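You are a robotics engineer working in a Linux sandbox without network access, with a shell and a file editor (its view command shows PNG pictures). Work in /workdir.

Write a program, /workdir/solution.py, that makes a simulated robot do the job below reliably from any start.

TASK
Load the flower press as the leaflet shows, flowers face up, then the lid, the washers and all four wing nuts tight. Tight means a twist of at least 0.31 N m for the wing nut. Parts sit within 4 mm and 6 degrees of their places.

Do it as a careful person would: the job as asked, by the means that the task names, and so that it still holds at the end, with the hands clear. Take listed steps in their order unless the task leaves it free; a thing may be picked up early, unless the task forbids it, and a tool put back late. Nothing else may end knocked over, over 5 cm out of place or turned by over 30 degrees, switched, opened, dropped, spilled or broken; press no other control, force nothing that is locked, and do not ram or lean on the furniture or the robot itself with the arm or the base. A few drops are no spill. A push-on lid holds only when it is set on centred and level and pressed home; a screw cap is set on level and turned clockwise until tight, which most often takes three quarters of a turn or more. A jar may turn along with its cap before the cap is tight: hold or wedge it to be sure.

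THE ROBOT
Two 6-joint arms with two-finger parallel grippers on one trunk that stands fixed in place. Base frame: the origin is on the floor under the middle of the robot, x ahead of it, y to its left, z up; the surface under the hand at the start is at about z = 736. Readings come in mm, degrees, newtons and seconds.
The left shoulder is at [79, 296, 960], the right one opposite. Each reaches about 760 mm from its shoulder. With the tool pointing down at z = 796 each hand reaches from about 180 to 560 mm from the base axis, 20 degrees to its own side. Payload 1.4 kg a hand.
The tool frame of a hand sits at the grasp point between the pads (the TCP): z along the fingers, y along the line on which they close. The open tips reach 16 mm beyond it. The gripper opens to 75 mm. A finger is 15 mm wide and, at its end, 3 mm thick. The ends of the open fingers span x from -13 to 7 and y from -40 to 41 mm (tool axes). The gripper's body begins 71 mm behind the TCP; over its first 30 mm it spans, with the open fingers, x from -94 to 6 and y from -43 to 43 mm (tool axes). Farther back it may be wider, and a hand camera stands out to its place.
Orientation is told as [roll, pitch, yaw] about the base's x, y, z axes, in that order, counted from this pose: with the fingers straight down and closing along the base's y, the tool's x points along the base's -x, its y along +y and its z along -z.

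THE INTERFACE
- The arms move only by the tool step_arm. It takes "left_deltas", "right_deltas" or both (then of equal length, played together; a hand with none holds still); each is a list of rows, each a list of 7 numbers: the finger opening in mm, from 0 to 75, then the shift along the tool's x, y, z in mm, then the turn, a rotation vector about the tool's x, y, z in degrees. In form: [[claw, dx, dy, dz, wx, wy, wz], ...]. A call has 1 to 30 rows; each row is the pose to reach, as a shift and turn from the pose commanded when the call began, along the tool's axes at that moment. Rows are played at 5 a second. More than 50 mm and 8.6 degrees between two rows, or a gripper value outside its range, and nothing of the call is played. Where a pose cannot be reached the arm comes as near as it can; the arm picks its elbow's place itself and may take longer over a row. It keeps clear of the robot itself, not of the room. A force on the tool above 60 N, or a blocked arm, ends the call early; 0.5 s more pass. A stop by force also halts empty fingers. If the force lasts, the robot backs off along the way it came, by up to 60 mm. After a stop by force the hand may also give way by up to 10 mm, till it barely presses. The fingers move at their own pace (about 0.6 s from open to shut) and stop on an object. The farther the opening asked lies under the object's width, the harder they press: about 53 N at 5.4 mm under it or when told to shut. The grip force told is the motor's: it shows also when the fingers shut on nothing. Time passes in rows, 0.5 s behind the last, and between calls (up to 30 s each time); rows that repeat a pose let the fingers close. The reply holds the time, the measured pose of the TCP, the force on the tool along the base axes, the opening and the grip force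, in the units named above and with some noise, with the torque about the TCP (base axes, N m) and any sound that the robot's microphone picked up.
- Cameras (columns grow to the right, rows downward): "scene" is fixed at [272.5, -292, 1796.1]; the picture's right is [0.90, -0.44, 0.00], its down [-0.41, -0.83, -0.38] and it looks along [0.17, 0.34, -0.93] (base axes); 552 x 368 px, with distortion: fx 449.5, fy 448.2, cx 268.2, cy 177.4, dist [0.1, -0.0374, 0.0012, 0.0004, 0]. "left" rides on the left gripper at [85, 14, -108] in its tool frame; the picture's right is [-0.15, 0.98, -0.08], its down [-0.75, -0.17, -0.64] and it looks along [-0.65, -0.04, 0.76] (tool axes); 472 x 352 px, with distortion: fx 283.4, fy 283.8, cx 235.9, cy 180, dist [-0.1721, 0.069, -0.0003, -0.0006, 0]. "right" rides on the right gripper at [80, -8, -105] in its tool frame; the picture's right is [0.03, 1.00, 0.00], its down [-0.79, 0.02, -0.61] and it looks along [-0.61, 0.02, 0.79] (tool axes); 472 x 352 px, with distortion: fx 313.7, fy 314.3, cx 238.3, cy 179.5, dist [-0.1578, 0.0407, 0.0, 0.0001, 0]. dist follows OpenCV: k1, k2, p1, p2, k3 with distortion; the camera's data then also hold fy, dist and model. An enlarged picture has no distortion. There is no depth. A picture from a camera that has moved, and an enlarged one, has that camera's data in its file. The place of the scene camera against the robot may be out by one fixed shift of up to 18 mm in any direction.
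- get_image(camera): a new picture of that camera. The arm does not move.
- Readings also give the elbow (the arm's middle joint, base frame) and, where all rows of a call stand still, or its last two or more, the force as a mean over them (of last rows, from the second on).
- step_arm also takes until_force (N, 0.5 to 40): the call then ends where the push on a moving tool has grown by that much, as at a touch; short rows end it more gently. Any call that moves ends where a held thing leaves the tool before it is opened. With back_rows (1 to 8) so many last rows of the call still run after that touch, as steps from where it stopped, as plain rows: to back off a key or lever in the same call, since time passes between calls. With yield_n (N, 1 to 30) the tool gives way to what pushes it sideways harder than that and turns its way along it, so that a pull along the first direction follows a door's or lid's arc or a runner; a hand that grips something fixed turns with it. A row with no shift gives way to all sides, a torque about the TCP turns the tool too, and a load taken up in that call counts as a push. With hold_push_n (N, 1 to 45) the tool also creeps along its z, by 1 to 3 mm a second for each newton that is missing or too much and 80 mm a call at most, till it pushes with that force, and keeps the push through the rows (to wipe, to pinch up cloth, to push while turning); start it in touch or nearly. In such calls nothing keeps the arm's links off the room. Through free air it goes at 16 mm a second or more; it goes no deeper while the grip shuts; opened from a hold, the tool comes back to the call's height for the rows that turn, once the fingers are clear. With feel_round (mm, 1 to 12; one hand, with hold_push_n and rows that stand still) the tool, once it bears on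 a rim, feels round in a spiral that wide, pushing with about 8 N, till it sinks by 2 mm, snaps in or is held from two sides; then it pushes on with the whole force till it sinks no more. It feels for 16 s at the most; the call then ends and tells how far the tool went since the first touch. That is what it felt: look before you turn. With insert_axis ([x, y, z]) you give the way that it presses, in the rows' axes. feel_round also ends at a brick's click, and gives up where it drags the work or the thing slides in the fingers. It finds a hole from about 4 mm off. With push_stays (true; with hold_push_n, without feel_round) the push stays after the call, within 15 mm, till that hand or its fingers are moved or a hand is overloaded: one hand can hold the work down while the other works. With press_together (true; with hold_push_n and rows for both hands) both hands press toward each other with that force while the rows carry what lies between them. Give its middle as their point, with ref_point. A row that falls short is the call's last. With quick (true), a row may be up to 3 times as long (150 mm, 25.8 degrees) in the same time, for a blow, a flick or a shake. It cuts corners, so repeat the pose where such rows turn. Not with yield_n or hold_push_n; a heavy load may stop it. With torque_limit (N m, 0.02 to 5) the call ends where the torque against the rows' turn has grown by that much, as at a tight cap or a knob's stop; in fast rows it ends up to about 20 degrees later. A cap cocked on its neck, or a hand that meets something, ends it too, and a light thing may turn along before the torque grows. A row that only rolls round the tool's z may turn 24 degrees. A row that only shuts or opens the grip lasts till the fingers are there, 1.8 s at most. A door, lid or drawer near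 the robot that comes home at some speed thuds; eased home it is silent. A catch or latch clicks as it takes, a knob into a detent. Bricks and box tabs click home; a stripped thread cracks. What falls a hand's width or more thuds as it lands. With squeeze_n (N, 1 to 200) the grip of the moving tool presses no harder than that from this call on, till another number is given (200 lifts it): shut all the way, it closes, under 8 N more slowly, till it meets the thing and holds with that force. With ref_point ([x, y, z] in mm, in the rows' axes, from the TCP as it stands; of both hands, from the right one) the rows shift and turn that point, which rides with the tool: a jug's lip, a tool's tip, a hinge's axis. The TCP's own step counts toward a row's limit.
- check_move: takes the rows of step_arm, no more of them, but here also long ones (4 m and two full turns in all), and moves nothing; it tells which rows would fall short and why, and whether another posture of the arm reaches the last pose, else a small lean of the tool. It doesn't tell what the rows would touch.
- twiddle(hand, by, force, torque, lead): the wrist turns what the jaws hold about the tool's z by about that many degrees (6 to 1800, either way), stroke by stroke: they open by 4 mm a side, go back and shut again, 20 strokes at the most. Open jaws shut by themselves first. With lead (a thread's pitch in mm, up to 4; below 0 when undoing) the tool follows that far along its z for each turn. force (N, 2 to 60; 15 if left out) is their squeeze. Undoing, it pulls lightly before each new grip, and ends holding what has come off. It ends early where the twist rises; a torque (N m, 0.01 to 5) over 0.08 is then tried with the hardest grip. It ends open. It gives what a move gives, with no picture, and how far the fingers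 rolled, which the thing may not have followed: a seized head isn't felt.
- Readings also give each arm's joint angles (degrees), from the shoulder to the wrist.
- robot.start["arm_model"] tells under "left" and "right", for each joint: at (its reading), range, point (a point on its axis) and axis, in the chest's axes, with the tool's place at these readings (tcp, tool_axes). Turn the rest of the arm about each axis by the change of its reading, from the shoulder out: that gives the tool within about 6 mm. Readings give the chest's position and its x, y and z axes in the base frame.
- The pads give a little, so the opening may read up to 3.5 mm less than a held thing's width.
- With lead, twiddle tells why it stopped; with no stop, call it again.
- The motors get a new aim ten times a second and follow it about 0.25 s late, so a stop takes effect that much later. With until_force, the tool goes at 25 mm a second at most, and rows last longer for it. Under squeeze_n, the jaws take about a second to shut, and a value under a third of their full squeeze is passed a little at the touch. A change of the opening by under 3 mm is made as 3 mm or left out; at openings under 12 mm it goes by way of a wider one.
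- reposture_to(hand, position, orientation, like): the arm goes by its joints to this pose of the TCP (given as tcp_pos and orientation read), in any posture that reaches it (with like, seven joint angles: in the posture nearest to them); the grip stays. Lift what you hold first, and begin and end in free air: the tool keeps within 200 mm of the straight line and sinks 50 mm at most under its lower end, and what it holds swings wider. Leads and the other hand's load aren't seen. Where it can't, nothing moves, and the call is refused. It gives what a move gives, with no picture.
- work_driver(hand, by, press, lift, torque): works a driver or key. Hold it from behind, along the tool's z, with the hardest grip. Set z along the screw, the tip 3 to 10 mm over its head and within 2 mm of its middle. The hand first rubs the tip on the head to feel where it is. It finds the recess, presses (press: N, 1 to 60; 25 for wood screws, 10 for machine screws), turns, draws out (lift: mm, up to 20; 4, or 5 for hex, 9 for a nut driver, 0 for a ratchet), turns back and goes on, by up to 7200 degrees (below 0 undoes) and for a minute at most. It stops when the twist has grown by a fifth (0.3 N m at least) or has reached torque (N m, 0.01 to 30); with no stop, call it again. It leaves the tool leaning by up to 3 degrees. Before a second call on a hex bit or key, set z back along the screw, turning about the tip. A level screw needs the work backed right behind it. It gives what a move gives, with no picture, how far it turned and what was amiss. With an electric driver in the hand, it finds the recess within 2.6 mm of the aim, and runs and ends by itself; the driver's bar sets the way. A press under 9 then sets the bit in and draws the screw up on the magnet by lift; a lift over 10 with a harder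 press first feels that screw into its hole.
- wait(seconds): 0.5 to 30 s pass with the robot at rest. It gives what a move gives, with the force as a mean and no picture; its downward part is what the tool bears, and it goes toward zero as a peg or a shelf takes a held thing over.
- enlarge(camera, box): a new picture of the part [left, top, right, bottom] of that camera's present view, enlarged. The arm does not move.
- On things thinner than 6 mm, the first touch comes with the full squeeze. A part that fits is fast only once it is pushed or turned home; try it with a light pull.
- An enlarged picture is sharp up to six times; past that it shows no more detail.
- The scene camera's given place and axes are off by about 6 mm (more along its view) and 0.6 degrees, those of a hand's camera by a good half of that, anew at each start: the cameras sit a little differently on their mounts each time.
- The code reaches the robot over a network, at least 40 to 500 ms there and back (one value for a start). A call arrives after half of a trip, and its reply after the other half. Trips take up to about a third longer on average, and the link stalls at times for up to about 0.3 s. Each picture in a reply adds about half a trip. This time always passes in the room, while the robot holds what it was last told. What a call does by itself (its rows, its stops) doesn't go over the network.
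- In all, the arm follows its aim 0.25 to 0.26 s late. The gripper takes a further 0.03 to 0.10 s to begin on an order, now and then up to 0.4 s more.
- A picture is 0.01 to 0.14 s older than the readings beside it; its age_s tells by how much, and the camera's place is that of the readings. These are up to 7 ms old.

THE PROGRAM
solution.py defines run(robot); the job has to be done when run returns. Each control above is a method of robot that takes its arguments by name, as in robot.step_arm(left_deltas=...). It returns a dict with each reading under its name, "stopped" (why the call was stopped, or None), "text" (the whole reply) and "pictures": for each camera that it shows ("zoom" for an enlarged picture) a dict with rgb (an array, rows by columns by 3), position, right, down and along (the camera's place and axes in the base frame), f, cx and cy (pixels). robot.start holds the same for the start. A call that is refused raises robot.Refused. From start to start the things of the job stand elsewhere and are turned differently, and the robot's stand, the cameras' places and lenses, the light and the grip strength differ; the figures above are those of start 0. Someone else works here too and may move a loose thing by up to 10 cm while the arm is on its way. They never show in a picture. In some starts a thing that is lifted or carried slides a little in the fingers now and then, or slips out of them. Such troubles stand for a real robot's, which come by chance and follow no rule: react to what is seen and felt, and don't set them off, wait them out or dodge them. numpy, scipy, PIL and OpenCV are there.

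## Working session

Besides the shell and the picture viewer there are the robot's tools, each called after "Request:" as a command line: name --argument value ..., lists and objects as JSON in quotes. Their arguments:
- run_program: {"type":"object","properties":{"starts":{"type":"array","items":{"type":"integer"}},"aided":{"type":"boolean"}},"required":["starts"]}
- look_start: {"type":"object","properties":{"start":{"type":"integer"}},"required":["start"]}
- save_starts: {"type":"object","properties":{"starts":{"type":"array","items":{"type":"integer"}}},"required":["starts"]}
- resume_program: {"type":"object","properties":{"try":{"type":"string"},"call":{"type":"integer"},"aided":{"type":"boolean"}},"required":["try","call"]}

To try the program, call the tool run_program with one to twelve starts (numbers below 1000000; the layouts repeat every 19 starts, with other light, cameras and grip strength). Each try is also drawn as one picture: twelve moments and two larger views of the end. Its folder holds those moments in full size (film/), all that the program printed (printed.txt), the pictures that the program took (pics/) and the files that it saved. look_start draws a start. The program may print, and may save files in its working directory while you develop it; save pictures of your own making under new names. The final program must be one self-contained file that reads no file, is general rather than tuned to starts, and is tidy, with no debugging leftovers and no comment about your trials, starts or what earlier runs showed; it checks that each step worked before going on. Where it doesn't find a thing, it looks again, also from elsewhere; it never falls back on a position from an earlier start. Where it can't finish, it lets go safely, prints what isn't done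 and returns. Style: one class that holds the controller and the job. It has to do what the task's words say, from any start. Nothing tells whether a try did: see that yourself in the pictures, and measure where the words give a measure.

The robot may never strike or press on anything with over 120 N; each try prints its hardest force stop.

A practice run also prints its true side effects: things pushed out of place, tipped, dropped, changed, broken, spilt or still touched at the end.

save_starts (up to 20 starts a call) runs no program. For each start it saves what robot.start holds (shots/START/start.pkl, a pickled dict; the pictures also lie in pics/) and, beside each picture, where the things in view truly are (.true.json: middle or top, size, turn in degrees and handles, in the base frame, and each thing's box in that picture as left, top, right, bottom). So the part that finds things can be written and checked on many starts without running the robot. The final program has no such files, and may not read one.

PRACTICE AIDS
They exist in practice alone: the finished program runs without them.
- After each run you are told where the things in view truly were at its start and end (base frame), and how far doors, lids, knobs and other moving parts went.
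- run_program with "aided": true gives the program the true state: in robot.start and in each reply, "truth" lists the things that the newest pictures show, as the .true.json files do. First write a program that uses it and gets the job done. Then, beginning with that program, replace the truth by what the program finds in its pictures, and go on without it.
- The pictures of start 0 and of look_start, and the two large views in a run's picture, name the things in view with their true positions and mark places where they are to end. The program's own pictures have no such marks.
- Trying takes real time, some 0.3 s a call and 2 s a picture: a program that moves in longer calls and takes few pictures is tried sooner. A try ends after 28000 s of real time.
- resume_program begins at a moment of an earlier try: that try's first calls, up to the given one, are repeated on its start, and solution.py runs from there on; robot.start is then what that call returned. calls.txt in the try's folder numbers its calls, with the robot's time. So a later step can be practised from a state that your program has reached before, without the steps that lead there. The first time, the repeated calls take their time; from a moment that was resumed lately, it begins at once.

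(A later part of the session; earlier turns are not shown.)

Request:
run_program --starts '[38,39,40,41,43,44,46,47,48,50,51,55]' --aided true

```text
start 38: the program ran to its end; ended at 1199 s after 708 calls; force stops 0; side effects: none; picture: runs/036_start38/film.png
truly, at the start (base frame, mm): flower press base middle [547.0, 99.0, 772.0], turned 51.0 degrees; spacer card middle [609.0, 291.0, 751.0], turned -102.0 degrees; daisy blotter middle [679.0, 271.0, 751.0], turned 69.0 degrees; spacer card middle [457.0, 327.0, 751.0], turned 71.0 degrees; pansy blotter middle [636.0, 433.0, 751.0], turned -86.0 degrees; spacer card middle [560.0, 447.0, 751.0], turned 87.0 degrees; fern blotter middle [717.0, 417.0, 751.0], turned 83.0 degrees; spacer card middle [535.0, 310.0, 751.0], turned -102.0 degrees; flower press lid middle [602.0, -122.0, 767.0], turned -94.0 degrees; thick washer middle [534.0, -56.0, 752.0], turned -92.0 degrees; thick washer middle [532.0, -107.0, 752.0], turned 79.0 degrees; thick washer middle [529.0, -166.0, 752.0], turned -96.0 degrees; thick washer middle [525.0, -224.0, 752.0], turned -68.0 degrees; wing nut middle [405.0, -9.0, 741.0], turned 14.0 degrees; wing nut middle [448.0, -287.0, 742.0], turned 86.0 degrees; wing nut middle [388.0, -200.0, 742.0], turned -60.0 degrees
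truly, at the end (base frame, mm): flower press base middle [345.0, -1.0, 772.0], turned 56.0 degrees; spacer card middle [345.0, -1.0, 781.0], turned -124.0 degrees; daisy blotter middle [344.0, -1.0, 761.0], turned -124.0 degrees; spacer card middle [345.0, -1.0, 757.0], turned -124.0 degrees; pansy blotter middle [345.0, -2.0, 769.0], turned -124.0 degrees; spacer card middle [346.0, -2.0, 773.0], turned -124.0 degrees; fern blotter middle [345.0, -1.0, 777.0], turned -124.0 degrees; spacer card middle [345.0, -1.0, 765.0], turned 55.0 degrees; flower press lid middle [602.0, -122.0, 767.0], turned -94.0 degrees; thick washer middle [534.0, -56.0, 752.0], turned -92.0 degrees; thick washer middle [532.0, -107.0, 752.0], turned 79.0 degrees; thick washer middle [529.0, -166.0, 752.0], turned -96.0 degrees; thick washer middle [525.0, -224.0, 752.0], turned -68.0 degrees; wing nut middle [336.0, -383.0, 741.0], turned -39.0 degrees; wing nut middle [448.0, -287.0, 742.0], turned 86.0 degrees; wing nut middle [388.0, -200.0, 742.0], turned -60.0 degrees

start 39: the program ran to its end; ended at 1227 s after 605 calls; force stops 0; side effects: none; picture: runs/036_start39/film.png
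truly, at the start (base frame, mm): flower press base middle [532.0, 10.0, 779.0], turned 71.0 degrees; spacer card middle [418.0, 201.0, 761.0], turned 89.0 degrees; daisy blotter middle [564.0, 184.0, 761.0], turned 84.0 degrees; spacer card middle [639.0, 179.0, 761.0], turned 81.0 degrees; pansy blotter middle [505.0, 333.0, 761.0], turned -80.0 degrees; spacer card middle [492.0, 185.0, 761.0], turned 83.0 degrees; fern blotter middle [660.0, 317.0, 761.0], turned -108.0 degrees; spacer card middle [582.0, 323.0, 761.0], turned 80.0 degrees; flower press lid middle [537.0, -191.0, 777.0], turned -175.0 degrees; thick washer middle [526.0, -264.0, 760.0], turned 104.0 degrees; thick washer middle [540.0, -315.0, 760.0], turned 107.0 degrees; wing nut middle [414.0, -185.0, 757.0], turned -9.0 degrees; wing nut middle [413.0, -219.0, 757.0], turned 76.0 degrees; wing nut middle [394.0, -299.0, 753.0], turned -128.0 degrees; wing nut middle [474.0, -358.0, 757.0], turned 167.0 degrees; iron middle [283.0, 756.0, 958.0], turned -88.0 degrees
truly, at the end (base frame, mm):

start 40: the program ran to its end; ended at 1027 s after 429 calls; force stops 0; side effects: none; picture: runs/036_start40/film.png
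truly, at the start (base frame, mm): flower press base middle [502.0, 67.0, 776.0], turned -108.0 degrees; spacer card middle [503.0, 394.0, 754.0], turned 80.0 degrees; daisy blotter middle [540.0, 239.0, 754.0], turned 87.0 degrees; spacer card middle [613.0, 220.0, 754.0], turned -96.0 degrees; pansy blotter middle [470.0, 255.0, 754.0], turned 91.0 degrees; spacer card middle [575.0, 378.0, 754.0], turned -95.0 degrees; fern blotter middle [396.0, 272.0, 754.0], turned 85.0 degrees; spacer card middle [648.0, 362.0, 754.0], turned 78.0 degrees; flower press lid middle [539.0, -144.0, 771.0], turned 139.0 degrees; thick washer middle [494.0, -204.0, 753.0], turned -106.0 degrees; thick washer middle [476.0, -257.0, 753.0], turned 46.0 degrees; wing nut middle [394.0, -76.0, 744.0], turned 100.0 degrees; wing nut middle [389.0, -239.0, 748.0], turned 158.0 degrees; wing nut middle [354.0, -142.0, 744.0], turned -26.0 degrees; wing nut middle [406.0, -212.0, 751.0], turned 140.0 degrees; wing nut tray middle [514.0, -179.0, 745.0], turned -106.0 degrees
truly, at the end (base frame, mm): flower press base middle [341.0, -17.0, 776.0], turned -127.0 degrees; spacer card middle [376.0, -11.0, 780.0], turned -84.0 degrees; daisy blotter middle [452.0, 276.0, 754.0], turned 88.0 degrees; spacer card middle [525.0, 259.0, 754.0], turned -95.0 degrees; pansy blotter middle [382.0, 292.0, 754.0], turned 92.0 degrees; spacer card middle [484.0, 416.0, 754.0], turned -94.0 degrees; fern blotter middle [308.0, 307.0, 754.0], turned 86.0 degrees; spacer card middle [558.0, 401.0, 754.0], turned 79.0 degrees; flower press lid middle [539.0, -144.0, 771.0], turned 139.0 degrees; thick washer middle [494.0, -204.0, 753.0], turned -106.0 degrees; thick washer middle [476.0, -257.0,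 753.0], turned 46.0 degrees; wing nut middle [290.0, -200.0, 744.0], turned -141.0 degrees; wing nut middle [389.0, -239.0, 748.0], turned 158.0 degrees; wing nut middle [324.0, -391.0, 747.0], turned -2.0 degrees; wing nut middle [406.0, -212.0, 751.0], turned 140.0 degrees; blotter tray middle [432.0, 351.0, 745.0], turned -101.0 degrees

start 41: the program ran to its end; ended at 1289 s after 861 calls; force stops 0; side effects: none; picture: runs/036_start41/film.png
truly, at the start (base frame, mm): flower press base middle [521.0, 99.0, 777.0], turned 5.0 degrees; spacer card middle [536.0, 461.0, 758.0], turned 101.0 degrees; daisy blotter middle [394.0, 290.0, 758.0], turned -81.0 degrees; spacer card middle [628.0, 320.0, 758.0], turned -79.0 degrees; fern blotter middle [472.0, 303.0, 758.0], turned 88.0 degrees; spacer card middle [462.0, 446.0, 758.0], turned -78.0 degrees; pansy blotter middle [549.0, 307.0, 758.0], turned -73.0 degrees; spacer card middle [610.0, 466.0, 758.0], turned 91.0 degrees; flower press lid middle [587.0, -119.0, 773.0], turned 45.0 degrees; thick washer middle [523.0, -71.0, 757.0], turned 112.0 degrees; thick washer middle [567.0, -241.0, 757.0], turned 96.0 degrees; wing nut middle [381.0, -16.0, 751.0], turned -101.0 degrees; wing nut middle [326.0, -133.0, 751.0], turned 116.0 degrees; wing nut middle [475.0, -233.0, 754.0], turned -54.0 degrees; wing nut middle [497.0, -265.0, 754.0], turned 54.0 degrees; iron middle [243.0, 854.0, 957.0], turned -85.0 degrees
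truly, at the end (base frame, mm): flower press base middle [336.0, -4.0, 777.0], turned 56.0 degrees; spacer card middle [336.0, -5.0, 770.0], turned 56.0 degrees; daisy blotter middle [337.0, -5.0, 767.0], turned -124.0 degrees; spacer card middle [336.0, -4.0, 786.0], turned -124.0 degrees; fern blotter middle [337.0, -4.0, 774.0], turned -124.0 degrees; spacer card middle [335.0, -4.0, 763.0], turned 56.0 degrees; pansy blotter middle [336.0, -4.0, 782.0], turned -124.0 degrees; spacer card middle [336.0, -4.0, 778.0], turned 56.0 degrees; flower press lid middle [587.0, -119.0, 773.0], turned 45.0 degrees; thick washer middle [523.0, -71.0, 757.0], turned 112.0 degrees; thick washer middle [567.0, -241.0, 757.0], turned 96.0 degrees; wing nut middle [336.0, -218.0, 751.0], turned -180.0 degrees; wing nut middle [339.0, -378.0, 751.0], turned -180.0 degrees; wing nut middle [475.0, -233.0, 754.0], turned -54.0 degrees; wing nut middle [497.0, -265.0, 754.0], turned 54.0 degrees; blotter tray middle [505.0, 378.0, 749.0], turned -83.0 degrees

start 43: the program ran to its end; ended at 1072 s after 486 calls; force stops 0; side effects: none; picture: runs/036_start43/film.png
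truly, at the start (base frame, mm): flower press base middle [514.0, 19.0, 778.0], turned -158.0 degrees; spacer card middle [510.0, 232.0, 760.0], turned -86.0 degrees; daisy blotter middle [664.0, 246.0, 760.0], turned 96.0 degrees; spacer card middle [570.0, 378.0, 760.0], turned 89.0 degrees; pansy blotter middle [491.0, 372.0, 760.0], turned -84.0 degrees; spacer card middle [593.0, 242.0, 760.0], turned 98.0 degrees; fern blotter middle [438.0, 223.0, 760.0], turned 84.0 degrees; spacer card middle [645.0, 394.0, 760.0], turned 100.0 degrees; flower press lid middle [640.0, -186.0, 773.0], turned 98.0 degrees; thick washer middle [547.0, -109.0, 759.0], turned -75.0 degrees; thick washer middle [558.0, -158.0, 759.0], turned -81.0 degrees; thick washer middle [567.0, -213.0, 759.0], turned 101.0 degrees; thick washer middle [574.0, -264.0, 759.0], turned 84.0 degrees; wing nut middle [454.0, 87.0, 752.0], turned -82.0 degrees; wing nut middle [478.0, -201.0, 756.0], turned 68.0 degrees; wing nut middle [406.0, -181.0, 752.0], turned 178.0 degrees
truly, at the end (base frame, mm): flower press base middle [340.0, -16.0, 778.0], turned -131.0 degrees; spacer card middle [340.0, -15.0, 764.0], turned -131.0 degrees; daisy blotter middle [357.0, 103.0, 745.0], turned 39.0 degrees; spacer card middle [455.0, 394.0, 760.0], turned 89.0 degrees; pansy blotter middle [376.0, 388.0, 760.0], turned -84.0 degrees; spacer card middle [479.0, 259.0, 760.0], turned 99.0 degrees; fern blotter middle [324.0, 239.0, 760.0], turned 84.0 degrees; spacer card middle [531.0, 410.0, 760.0], turned 101.0 degrees; flower press lid middle [640.0, -186.0, 773.0], turned 98.0 degrees; thick washer middle [547.0, -109.0, 759.0], turned -75.0 degrees; thick washer middle [558.0, -158.0, 759.0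], turned -81.0 degrees; thick washer middle [567.0, -213.0, 759.0], turned 101.0 degrees; thick washer middle [574.0, -264.0, 759.0], turned 84.0 degrees; wing nut middle [295.0, 119.0, 752.0], turned 21.0 degrees; wing nut middle [478.0, -201.0, 756.0], turned 68.0 degrees; wing nut middle [406.0, -181.0, 752.0], turned 178.0 degrees

start 44: the program ran to its end; ended at 1081 s after 538 calls; force stops 0; side effects: none; picture: runs/036_start44/film.png
truly, at the start (base frame, mm): flower press base middle [523.0, 34.0, 778.0], turned 130.0 degrees; spacer card middle [420.0, 225.0, 758.0], turned 78.0 degrees; daisy blotter middle [499.0, 221.0, 758.0], turned -88.0 degrees; spacer card middle [573.0, 217.0, 758.0], turned -81.0 degrees; pansy blotter middle [649.0, 209.0, 758.0], turned -66.0 degrees; spacer card middle [505.0, 366.0, 758.0], turned -96.0 degrees; fern blotter middle [655.0, 358.0, 758.0], turned -102.0 degrees; spacer card middle [579.0, 362.0, 758.0], turned -107.0 degrees; flower press lid middle [529.0, -264.0, 774.0], turned 52.0 degrees; thick washer middle [485.0, -143.0, 757.0], turned -97.0 degrees; thick washer middle [486.0, -199.0, 757.0], turned -77.0 degrees; thick washer middle [485.0, -253.0, 757.0], turned 77.0 degrees; wing nut middle [352.0, 188.0, 751.0], turned 27.0 degrees; wing nut middle [318.0, -256.0, 751.0], turned 131.0 degrees; wing nut middle [392.0, -241.0, 755.0], turned -50.0 degrees; wing nut middle [415.0, -282.0, 755.0], turned -31.0 degrees
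truly, at the end (base frame, mm): flower press base middle [349.0, -14.0, 778.0], turned 55.0 degrees; spacer card middle [347.0, -17.0, 786.0], turned 61.0 degrees; daisy blotter middle [349.0, -14.0, 767.0], turned -125.0 degrees; spacer card middle [469.0, 210.0, 758.0], turned -78.0 degrees; pansy blotter middle [546.0, 205.0, 758.0], turned -64.0 degrees; spacer card middle [349.0, -14.0, 763.0], turned 55.0 degrees; fern blotter middle [546.0, 354.0, 758.0], turned -100.0 degrees; spacer card middle [470.0, 355.0, 758.0], turned -105.0 degrees; flower press lid middle [529.0, -264.0, 774.0], turned 52.0 degrees; thick washer middle [486.0, -199.0, 757.0], turned -77.0 degrees; thick washer middle [485.0, -253.0, 757.0], turned 77.0 degrees; wing nut middle [305.0, 96.0, 751.0], turned -2.0 degrees; wing nut middle [392.0, -241.0, 755.0], turned -50.0 degrees; blotter tray middle [434.0, 283.0, 749.0], turned -92.0 degrees; wing nut tray middle [498.0, -226.0, 749.0], turned -89.0 degrees; iron middle [373.0, 812.0, 956.0], turned -95.0 degrees

start 46: the program ran to its end; ended at 969 s after 337 calls; force stops 0; side effects: none; picture: runs/036_start46/film.png
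truly, at the start (base frame, mm): flower press base middle [527.0, 5.0, 780.0], turned -180.0 degrees; spacer card middle [550.0, 395.0, 759.0], turned 76.0 degrees; daisy blotter middle [481.0, 246.0, 759.0], turned -84.0 degrees; spacer card middle [565.0, 247.0, 759.0], turned 95.0 degrees; fern blotter middle [477.0, 396.0, 759.0], turned -95.0 degrees; spacer card middle [404.0, 243.0, 759.0], turned -75.0 degrees; pansy blotter middle [636.0, 252.0, 759.0], turned 98.0 degrees; spacer card middle [636.0, 399.0, 759.0], turned -87.0 degrees; flower press lid middle [655.0, -147.0, 774.0], turned -156.0 degrees; thick washer middle [553.0, -118.0, 760.0], turned -86.0 degrees; thick washer middle [557.0, -177.0, 760.0], turned 102.0 degrees; thick washer middle [561.0, -228.0, 760.0], turned 85.0 degrees; thick washer middle [565.0, -285.0, 760.0], turned -85.0 degrees; wing nut middle [475.0, -124.0, 757.0], turned 111.0 degrees; wing nut middle [412.0, -264.0, 752.0], turned 13.0 degrees; wing nut middle [439.0, -199.0, 752.0], turned -55.0 degrees
truly, at the end (base frame, mm): flower press base middle [352.0, -8.0, 780.0], turned -118.0 degrees; spacer card middle [457.0, 401.0, 759.0], turned 77.0 degrees; daisy blotter middle [332.0, -56.0, 786.0], turned -95.0 degrees; spacer card middle [472.0, 253.0, 759.0], turned 95.0 degrees; fern blotter middle [384.0, 401.0, 759.0], turned -95.0 degrees; spacer card middle [351.0, -8.0, 765.0], turned -118.0 degrees; pansy blotter middle [543.0, 258.0, 759.0], turned 98.0 degrees; spacer card middle [543.0, 405.0, 759.0], turned -87.0 degrees; flower press lid middle [655.0, -147.0, 774.0], turned -156.0 degrees; thick washer middle [553.0, -118.0, 760.0], turned -86.0 degrees; thick washer middle [557.0, -177.0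, 760.0], turned 102.0 degrees; thick washer middle [561.0, -228.0, 760.0], turned 85.0 degrees; thick washer middle [565.0, -285.0, 760.0], turned -85.0 degrees; wing nut middle [475.0, -124.0, 757.0], turned 111.0 degrees; wing nut middle [412.0, -264.0, 752.0], turned 13.0 degrees; wing nut middle [439.0, -199.0, 752.0], turned -55.0 degrees

start 47: the program ran to its end; ended at 1416 s after 718 calls; force stops 0; side effects: none; picture: runs/036_start47/film.png
truly, at the start (base frame, mm): flower press base middle [551.0, 95.0, 779.0], turned -169.0 degrees; spacer card middle [412.0, 228.0, 759.0], turned -87.0 degrees; daisy blotter middle [643.0, 247.0, 759.0], turned 93.0 degrees; spacer card middle [630.0, 392.0, 759.0], turned -95.0 degrees; fern blotter middle [490.0, 235.0, 759.0], turned -87.0 degrees; spacer card middle [482.0, 381.0, 759.0], turned -99.0 degrees; pansy blotter middle [556.0, 384.0, 759.0], turned -84.0 degrees; spacer card middle [568.0, 246.0, 759.0], turned 99.0 degrees; flower press lid middle [589.0, -135.0, 775.0], turned 157.0 degrees; thick washer middle [527.0, -176.0, 759.0], turned -79.0 degrees; thick washer middle [537.0, -224.0, 759.0], turned 99.0 degrees; thick washer middle [549.0, -276.0, 759.0], turned 78.0 degrees; wing nut middle [351.0, -30.0, 752.0], turned -4.0 degrees; wing nut middle [413.0, -287.0, 752.0], turned -100.0 degrees; wing nut middle [326.0, -179.0, 752.0], turned 27.0 degrees; wing nut middle [476.0, -288.0, 756.0], turned 51.0 degrees
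truly, at the end (base frame, mm): flower press base middle [343.0, -2.0, 779.0], turned -124.0 degrees; spacer card middle [316.0, 84.0, 745.0], turned -125.0 degrees; daisy blotter middle [344.0, -1.0, 768.0], turned -124.0 degrees; spacer card middle [542.0, 423.0, 759.0], turned -99.0 degrees; fern blotter middle [279.0, 133.0, 745.0], turned -135.0 degrees; spacer card middle [344.0, -1.0, 764.0], turned 56.0 degrees; pansy blotter middle [468.0, 420.0, 759.0], turned -88.0 degrees; spacer card middle [343.0, 0.0, 772.0], turned 56.0 degrees; flower press lid middle [589.0, -135.0, 775.0], turned 157.0 degrees; thick washer middle [527.0, -176.0, 759.0], turned -79.0 degrees; thick washer middle [537.0, -224.0, 759.0], turned 99.0 degrees; thick washer middle [549.0, -276.0, 759.0], turned 78.0 degrees; wing nut middle [342.0, -374.0, 752.0], turned 0.0 degrees; wing nut middle [413.0, -287.0, 752.0], turned -100.0 degrees; wing nut middle [326.0, -179.0, 752.0], turned 27.0 degrees; wing nut middle [476.0, -288.0, 756.0], turned 51.0 degrees

start 48: the program ran to its end; ended at 2661 s after 1090 calls; force stops 0; side effects: none; picture: runs/036_start48/film.png
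truly, at the start (base frame, mm): flower press base middle [528.0, 14.0, 778.0], turned 104.0 degrees; spacer card middle [615.0, 334.0, 757.0], turned -89.0 degrees; daisy blotter middle [674.0, 176.0, 757.0], turned 75.0 degrees; spacer card middle [446.0, 204.0, 757.0], turned -107.0 degrees; pansy blotter middle [599.0, 193.0, 757.0], turned 81.0 degrees; spacer card middle [540.0, 346.0, 757.0], turned -98.0 degrees; fern blotter middle [694.0, 329.0, 757.0], turned 104.0 degrees; spacer card middle [523.0, 197.0, 757.0], turned 88.0 degrees; flower press lid middle [606.0, -173.0, 774.0], turned -52.0 degrees; thick washer middle [552.0, -204.0, 757.0], turned -80.0 degrees; thick washer middle [574.0, -322.0, 757.0], turned -79.0 degrees; wing nut middle [457.0, -170.0, 754.0], turned 93.0 degrees; wing nut middle [482.0, -242.0, 751.0], turned -167.0 degrees; wing nut middle [415.0, -312.0, 747.0], turned 78.0 degrees; wing nut middle [494.0, -320.0, 754.0], turned -58.0 degrees; iron middle [344.0, 780.0, 958.0], turned -89.0 degrees
truly, at the end (base frame, mm): flower press base middle [363.0, -30.0, 778.0], turned 64.0 degrees; spacer card middle [362.0, -29.0, 770.0], turned -116.0 degrees; daisy blotter middle [364.0, -30.0, 767.0], turned -116.0 degrees; spacer card middle [347.0, 89.0, 743.0], turned 33.0 degrees; pansy blotter middle [362.0, -30.0, 774.0], turned -116.0 degrees; spacer card middle [363.0, -29.0, 778.0], turned -116.0 degrees; fern blotter middle [362.0, -29.0, 782.0], turned -116.0 degrees; spacer card middle [364.0, -29.0, 763.0], turned 65.0 degrees; flower press lid middle [606.0, -173.0, 774.0], turned -52.0 degrees; thick washer middle [552.0, -204.0, 757.0], turned -80.0 degrees; thick washer middle [574.0, -322.0, 757.0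], turned -79.0 degrees; wing nut middle [457.0, -170.0, 754.0], turned 93.0 degrees; wing nut middle [482.0, -242.0, 751.0], turned -167.0 degrees; wing nut middle [415.0, -312.0, 747.0], turned 78.0 degrees; wing nut middle [494.0, -320.0, 754.0], turned -58.0 degrees; blotter tray middle [437.0, 296.0, 748.0], turned -95.0 degrees

start 50: the program ran to its end; ended at 1062 s after 522 calls; force stops 0; side effects: none; picture: runs/036_start50/film.png
truly, at the start (base frame, mm): flower press base middle [525.0, 169.0, 776.0], turned 153.0 degrees; spacer card middle [441.0, 356.0, 755.0], turned 101.0 degrees; daisy blotter middle [650.0, 492.0, 755.0], turned 90.0 degrees; spacer card middle [658.0, 352.0, 755.0], turned -75.0 degrees; pansy blotter middle [513.0, 353.0, 755.0], turned 94.0 degrees; spacer card middle [509.0, 496.0, 755.0], turned -83.0 degrees; fern blotter middle [580.0, 355.0, 755.0], turned 93.0 degrees; spacer card middle [583.0, 495.0, 755.0], turned -91.0 degrees; flower press lid middle [586.0, -76.0, 770.0], turned -117.0 degrees; thick washer middle [525.0, -1.0, 753.0], turned 89.0 degrees; thick washer middle [523.0, -57.0, 753.0], turned 100.0 degrees; thick washer middle [529.0, -179.0, 753.0], turned -83.0 degrees; wing nut middle [367.0, 35.0, 747.0], turned 135.0 degrees; wing nut middle [394.0, -138.0, 747.0], turned 43.0 degrees; wing nut middle [290.0, -215.0, 747.0], turned 103.0 degrees; wing nut middle [438.0, -191.0, 751.0], turned -21.0 degrees
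truly, at the end (base frame, mm): flower press base middle [330.0, 52.0, 776.0], turned -124.0 degrees; spacer card middle [330.0, 52.0, 761.0], turned 56.0 degrees; daisy blotter middle [449.0, 163.0, 740.0], turned -64.0 degrees; spacer card middle [528.0, 350.0, 755.0], turned -73.0 degrees; pansy blotter middle [383.0, 347.0, 755.0], turned 95.0 degrees; spacer card middle [374.0, 490.0, 755.0], turned -81.0 degrees; fern blotter middle [449.0, 351.0, 755.0], turned 95.0 degrees; spacer card middle [448.0, 491.0, 755.0], turned -89.0 degrees; flower press lid middle [586.0, -76.0, 770.0], turned -117.0 degrees; thick washer middle [525.0, -1.0, 753.0], turned 89.0 degrees; thick washer middle [523.0, -57.0, 753.0], turned 100.0 degrees; thick washer middle [529.0, -179.0, 753.0], turned -83.0 degrees; wing nut middle [395.0, 50.0, 747.0], turned -142.0 degrees; wing nut middle [394.0, -138.0, 747.0], turned 43.0 degrees; wing nut middle [290.0, -215.0, 747.0], turned 103.0 degrees; wing nut middle [438.0, -191.0, 751.0], turned -21.0 degrees

start 51: the program ran to its end; ended at 818 s after 574 calls; force stops 0; side effects: none; picture: runs/036_start51/film.png
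truly, at the start (base frame, mm): flower press base middle [511.0, 89.0, 772.0], turned 7.0 degrees; spacer card middle [414.0, 277.0, 755.0], turned -93.0 degrees; daisy blotter middle [513.0, 404.0, 755.0], turned -104.0 degrees; spacer card middle [640.0, 246.0, 755.0], turned -83.0 degrees; pansy blotter middle [590.0, 399.0, 755.0], turned -106.0 degrees; spacer card middle [565.0, 254.0, 755.0], turned 84.0 degrees; fern blotter middle [485.0, 266.0, 755.0], turned -87.0 degrees; spacer card middle [665.0, 385.0, 755.0], turned 80.0 degrees; flower press lid middle [550.0, -118.0, 768.0], turned -109.0 degrees; thick washer middle [496.0, -78.0, 753.0], turned -88.0 degrees; thick washer middle [492.0, -134.0, 754.0], turned -93.0 degrees; thick washer middle [489.0, -191.0, 753.0], turned -85.0 degrees; thick washer middle [485.0, -252.0, 753.0], turned -93.0 degrees; wing nut middle [329.0, -94.0, 744.0], turned -2.0 degrees; wing nut middle [279.0, -135.0, 744.0], turned 35.0 degrees; wing nut middle [304.0, -250.0, 744.0], turned 44.0 degrees
truly, at the end (base frame, mm): flower press base middle [342.0, 30.0, 772.0], turned 55.0 degrees; spacer card middle [382.0, 104.0, 770.0], turned -110.0 degrees; daisy blotter middle [396.0, 421.0, 755.0], turned -102.0 degrees; spacer card middle [529.0, 267.0, 755.0], turned -82.0 degrees; pansy blotter middle [473.0, 419.0, 755.0], turned -104.0 degrees; spacer card middle [451.0, 262.0, 755.0], turned 85.0 degrees; fern blotter middle [374.0, 282.0, 755.0], turned -85.0 degrees; spacer card middle [549.0, 407.0, 755.0], turned 82.0 degrees; flower press lid middle [550.0, -118.0, 768.0], turned -109.0 degrees; thick washer middle [496.0, -78.0, 753.0], turned -88.0 degrees; thick washer middle [492.0, -134.0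, 754.0], turned -93.0 degrees; thick washer middle [489.0, -191.0, 753.0], turned -85.0 degrees; thick washer middle [485.0, -252.0, 753.0], turned -93.0 degrees; wing nut middle [339.0, -387.0, 747.0], turned 179.0 degrees; wing nut middle [305.0, -141.0, 747.0], turned -150.0 degrees; wing nut middle [304.0, -250.0, 744.0], turned 44.0 degrees

start 55: the program ran to its end; ended at 1561 s after 1068 calls; force stops 0; side effects: none; picture: runs/036_start55/film.png
truly, at the start (base frame, mm): flower press base middle [513.0, 104.0, 783.0], turned -160.0 degrees; spacer card middle [609.0, 407.0, 764.0], turned -103.0 degrees; daisy blotter middle [446.0, 304.0, 764.0], turned -101.0 degrees; spacer card middle [655.0, 258.0, 764.0], turned 82.0 degrees; fern blotter middle [536.0, 424.0, 764.0], turned -108.0 degrees; spacer card middle [508.0, 290.0, 764.0], turned -95.0 degrees; pansy blotter middle [582.0, 281.0, 764.0], turned 69.0 degrees; spacer card middle [674.0, 392.0, 764.0], turned -106.0 degrees; flower press lid middle [560.0, -125.0, 780.0], turned 34.0 degrees; thick washer middle [533.0, -49.0, 764.0], turned 60.0 degrees; thick washer middle [515.0, -99.0, 764.0], turned -96.0 degrees; thick washer middle [481.0, -199.0, 764.0], turned -102.0 degrees; wing nut middle [361.0, -41.0, 754.0], turned -90.0 degrees; wing nut middle [319.0, -260.0, 754.0], turned -91.0 degrees; wing nut middle [348.0, -94.0, 754.0], turned 123.0 degrees; wing nut middle [406.0, -159.0, 761.0], turned -134.0 degrees
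truly, at the end (base frame, mm): flower press base middle [344.0, 2.0, 783.0], turned -127.0 degrees; spacer card middle [345.0, 2.0, 776.0], turned -127.0 degrees; daisy blotter middle [345.0, 2.0, 772.0], turned 53.0 degrees; spacer card middle [344.0, 1.0, 783.0], turned -127.0 degrees; fern blotter middle [345.0, 2.0, 779.0], turned 53.0 degrees; spacer card middle [345.0, 1.0, 769.0], turned -127.0 degrees; pansy blotter middle [344.0, 3.0, 787.0], turned 53.0 degrees; spacer card middle [344.0, 1.0, 791.0], turned -127.0 degrees; flower press lid middle [560.0, -125.0, 780.0], turned 34.0 degrees; thick washer middle [533.0, -49.0, 764.0], turned 60.0 degrees; thick washer middle [515.0, -99.0, 764.0], turned -96.0 degrees; wing nut middle [350.0, -369.0, 754.0], turned -177.0 degrees; wing nut middle [319.0, -260.0, 754.0], turned -91.0 degrees; wing nut middle [298.0, 179.0, 757.0], turned 161.0 degrees; wing nut middle [406.0, -159.0, 761.0], turned -134.0 degrees; blotter tray middle [552.0, 347.0, 755.0], turned -102.0 degrees
```

```bash
cd /workdir; ls; ls runs | tail -30; wc -l src/*
```

```text
build.py
cache
dev
old_cache
pics
runs
shots
solution.py
src
src_029
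src_033
src_034
start0
tmp
033_start34
033_start35
033_start36
033_start37
034_start38
034_start39
034_start40
034_start41
034_start43
034_start44
034_start46
034_start47
034_start48
034_start50
034_start51
034_start55
035_start38
035_start50
036_start38
036_start39
036_start40
036_start41
036_start43
036_start44
036_start46
036_start47
036_start48
036_start50
036_start51
036_start55
   129 src/00_head.py
   129 src/10_arm.py
   189 src/20_motion.py
    83 src/30_camera.py
   124 src/35_shapes.py
   210 src/40_calibrate.py
   174 src/50_fit.py
    46 src/52_leaflet.py
   275 src/55_find.py
   327 src/60_hands.py
   145 src/70_arrange.py
   213 src/80_load.py
   205 src/85_screw.py
    98 src/90_job.py
  2347 total
```

```bash
cd /workdir; cat solution.py | head -120; cat tmp/ev.py
```

```text
import sys; sys.path.insert(0,'/workdir/dev')
from harness import *
FIRST=[('card',0,1,0,3,0),('card',0,1,0,65,0),('card',0,1,0,25,5),('card',0,1,3,0,0),('card',0,1,0,-3,3),('card',0,0.8,0,0,0),
 ('card',0,1,-3,2,0),('card',0,0.7,0,0,0),('card',0,1,0,45,10),('card',0,0.9,0,0,0),('card',0,1,60,10,10),('card',0,0.35,0,0,0)]
def run(robot):
    sys.stdout=open('log.txt','w',buffering=1); Dev.budget=3300; Dev.between=900; d=Dev(robot)
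    b=d.true('base')[0]; k=[(547,99),(532,10),(502,67),(521,99),(514,19),(523,34),(527,5),(551,95),(528,14),(525,169),(511,89),(513,104)]
    i=int(np.argmin(norm(np.subtract(k,b['centre'][:2])))); rng=np.random.default_rng(i)
    def drop(n):
        if rng.random()<0.45: return ('card',n,round(rng.uniform(0.3,0.95),2),0,0,0)
        w=rng.choice([0.15,1,1]); return ('card',n,1,*[int(x) for x in w*rng.normal([0,10,0],[20,30,15])])
    d.faults=[FIRST[i],('flip',1) if i%2 else drop(1),drop(2),drop(3) if i%2 else ('flip',3),drop(4),drop(5),drop(6)]; print('PLAN',i,d.faults); d.job(0,4)
"""ev.py RUN from_regex to_regex : compact events"""
import sys,re
def ev(run,a,b,maxl=14):
    on=False; out=[]; line=''
    for l in open(f'/workdir/runs/{run}/log.txt'):
        if not on: on=re.search(a,l); continue
        B=[x.split() for x in re.findall(r'\[([-\d. e+]*?)\]',l)]; w=l.split()
        if l.startswith('grasp'):
            out.append(line); m=re.search(r"\('(\w)\w+', \[(.*)\], (.*?), '(.*)'",l)
            line=' %s %s %s'%(w[1][:4],','.join('%.0f'%float(x) for x in B[0]),(m[1]+m[2].replace(' ','')+' c'+m[4]) if m else 'None')
        elif l.startswith('   spot'): line+=' s%s/%s'%(w[2][1:],w[3][1:]) if w[1]!='base' else ' B'+w[3][1:]
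        elif l.startswith('   settled'): line+='.' if max(abs(float(x)) for x in B[0][:3])<2.5 else '!'
        elif l.startswith('  seized'): line+=' GRIP'+w[1]
        elif l.startswith('   held'): line+=' h'+w[1][1:] if float(w[1])<0.7 or w[2]!='1' else ''
        elif l.startswith('  gate'): line+=' g'+w[1]
        elif l.startswith('   support'): line+=' sup'+w[1]
        elif l.startswith('  sits'): line+=' SITS'+w[1][0]
        elif l.startswith('  berth'): line+=' berth'+w[1]
        elif l.startswith('   stirred'): line+=' stir'
        elif l.startswith('draw'): line+=' DRAW'+w[1]
        elif l.startswith('   no '): line+=' '+l.strip()
        elif l.startswith('   nut'): line+=' nut'+B[0][2]
        elif l.startswith('  ['): line+=' '+l.strip()[:90]
        elif l.startswith('CK'): line+=' CK '+' '.join(w[1:3])
        if re.search(b,l): break
    out.append(line); out=[o for o in out if o]
    print('==',run,len(out)); print('\n'.join(o[:230] for o in out[:maxl]))
if __name__=='__main__':
    for r in sys.argv[4:]: ev(r,sys.argv[1],sys.argv[2],int(sys.argv[3]))
```

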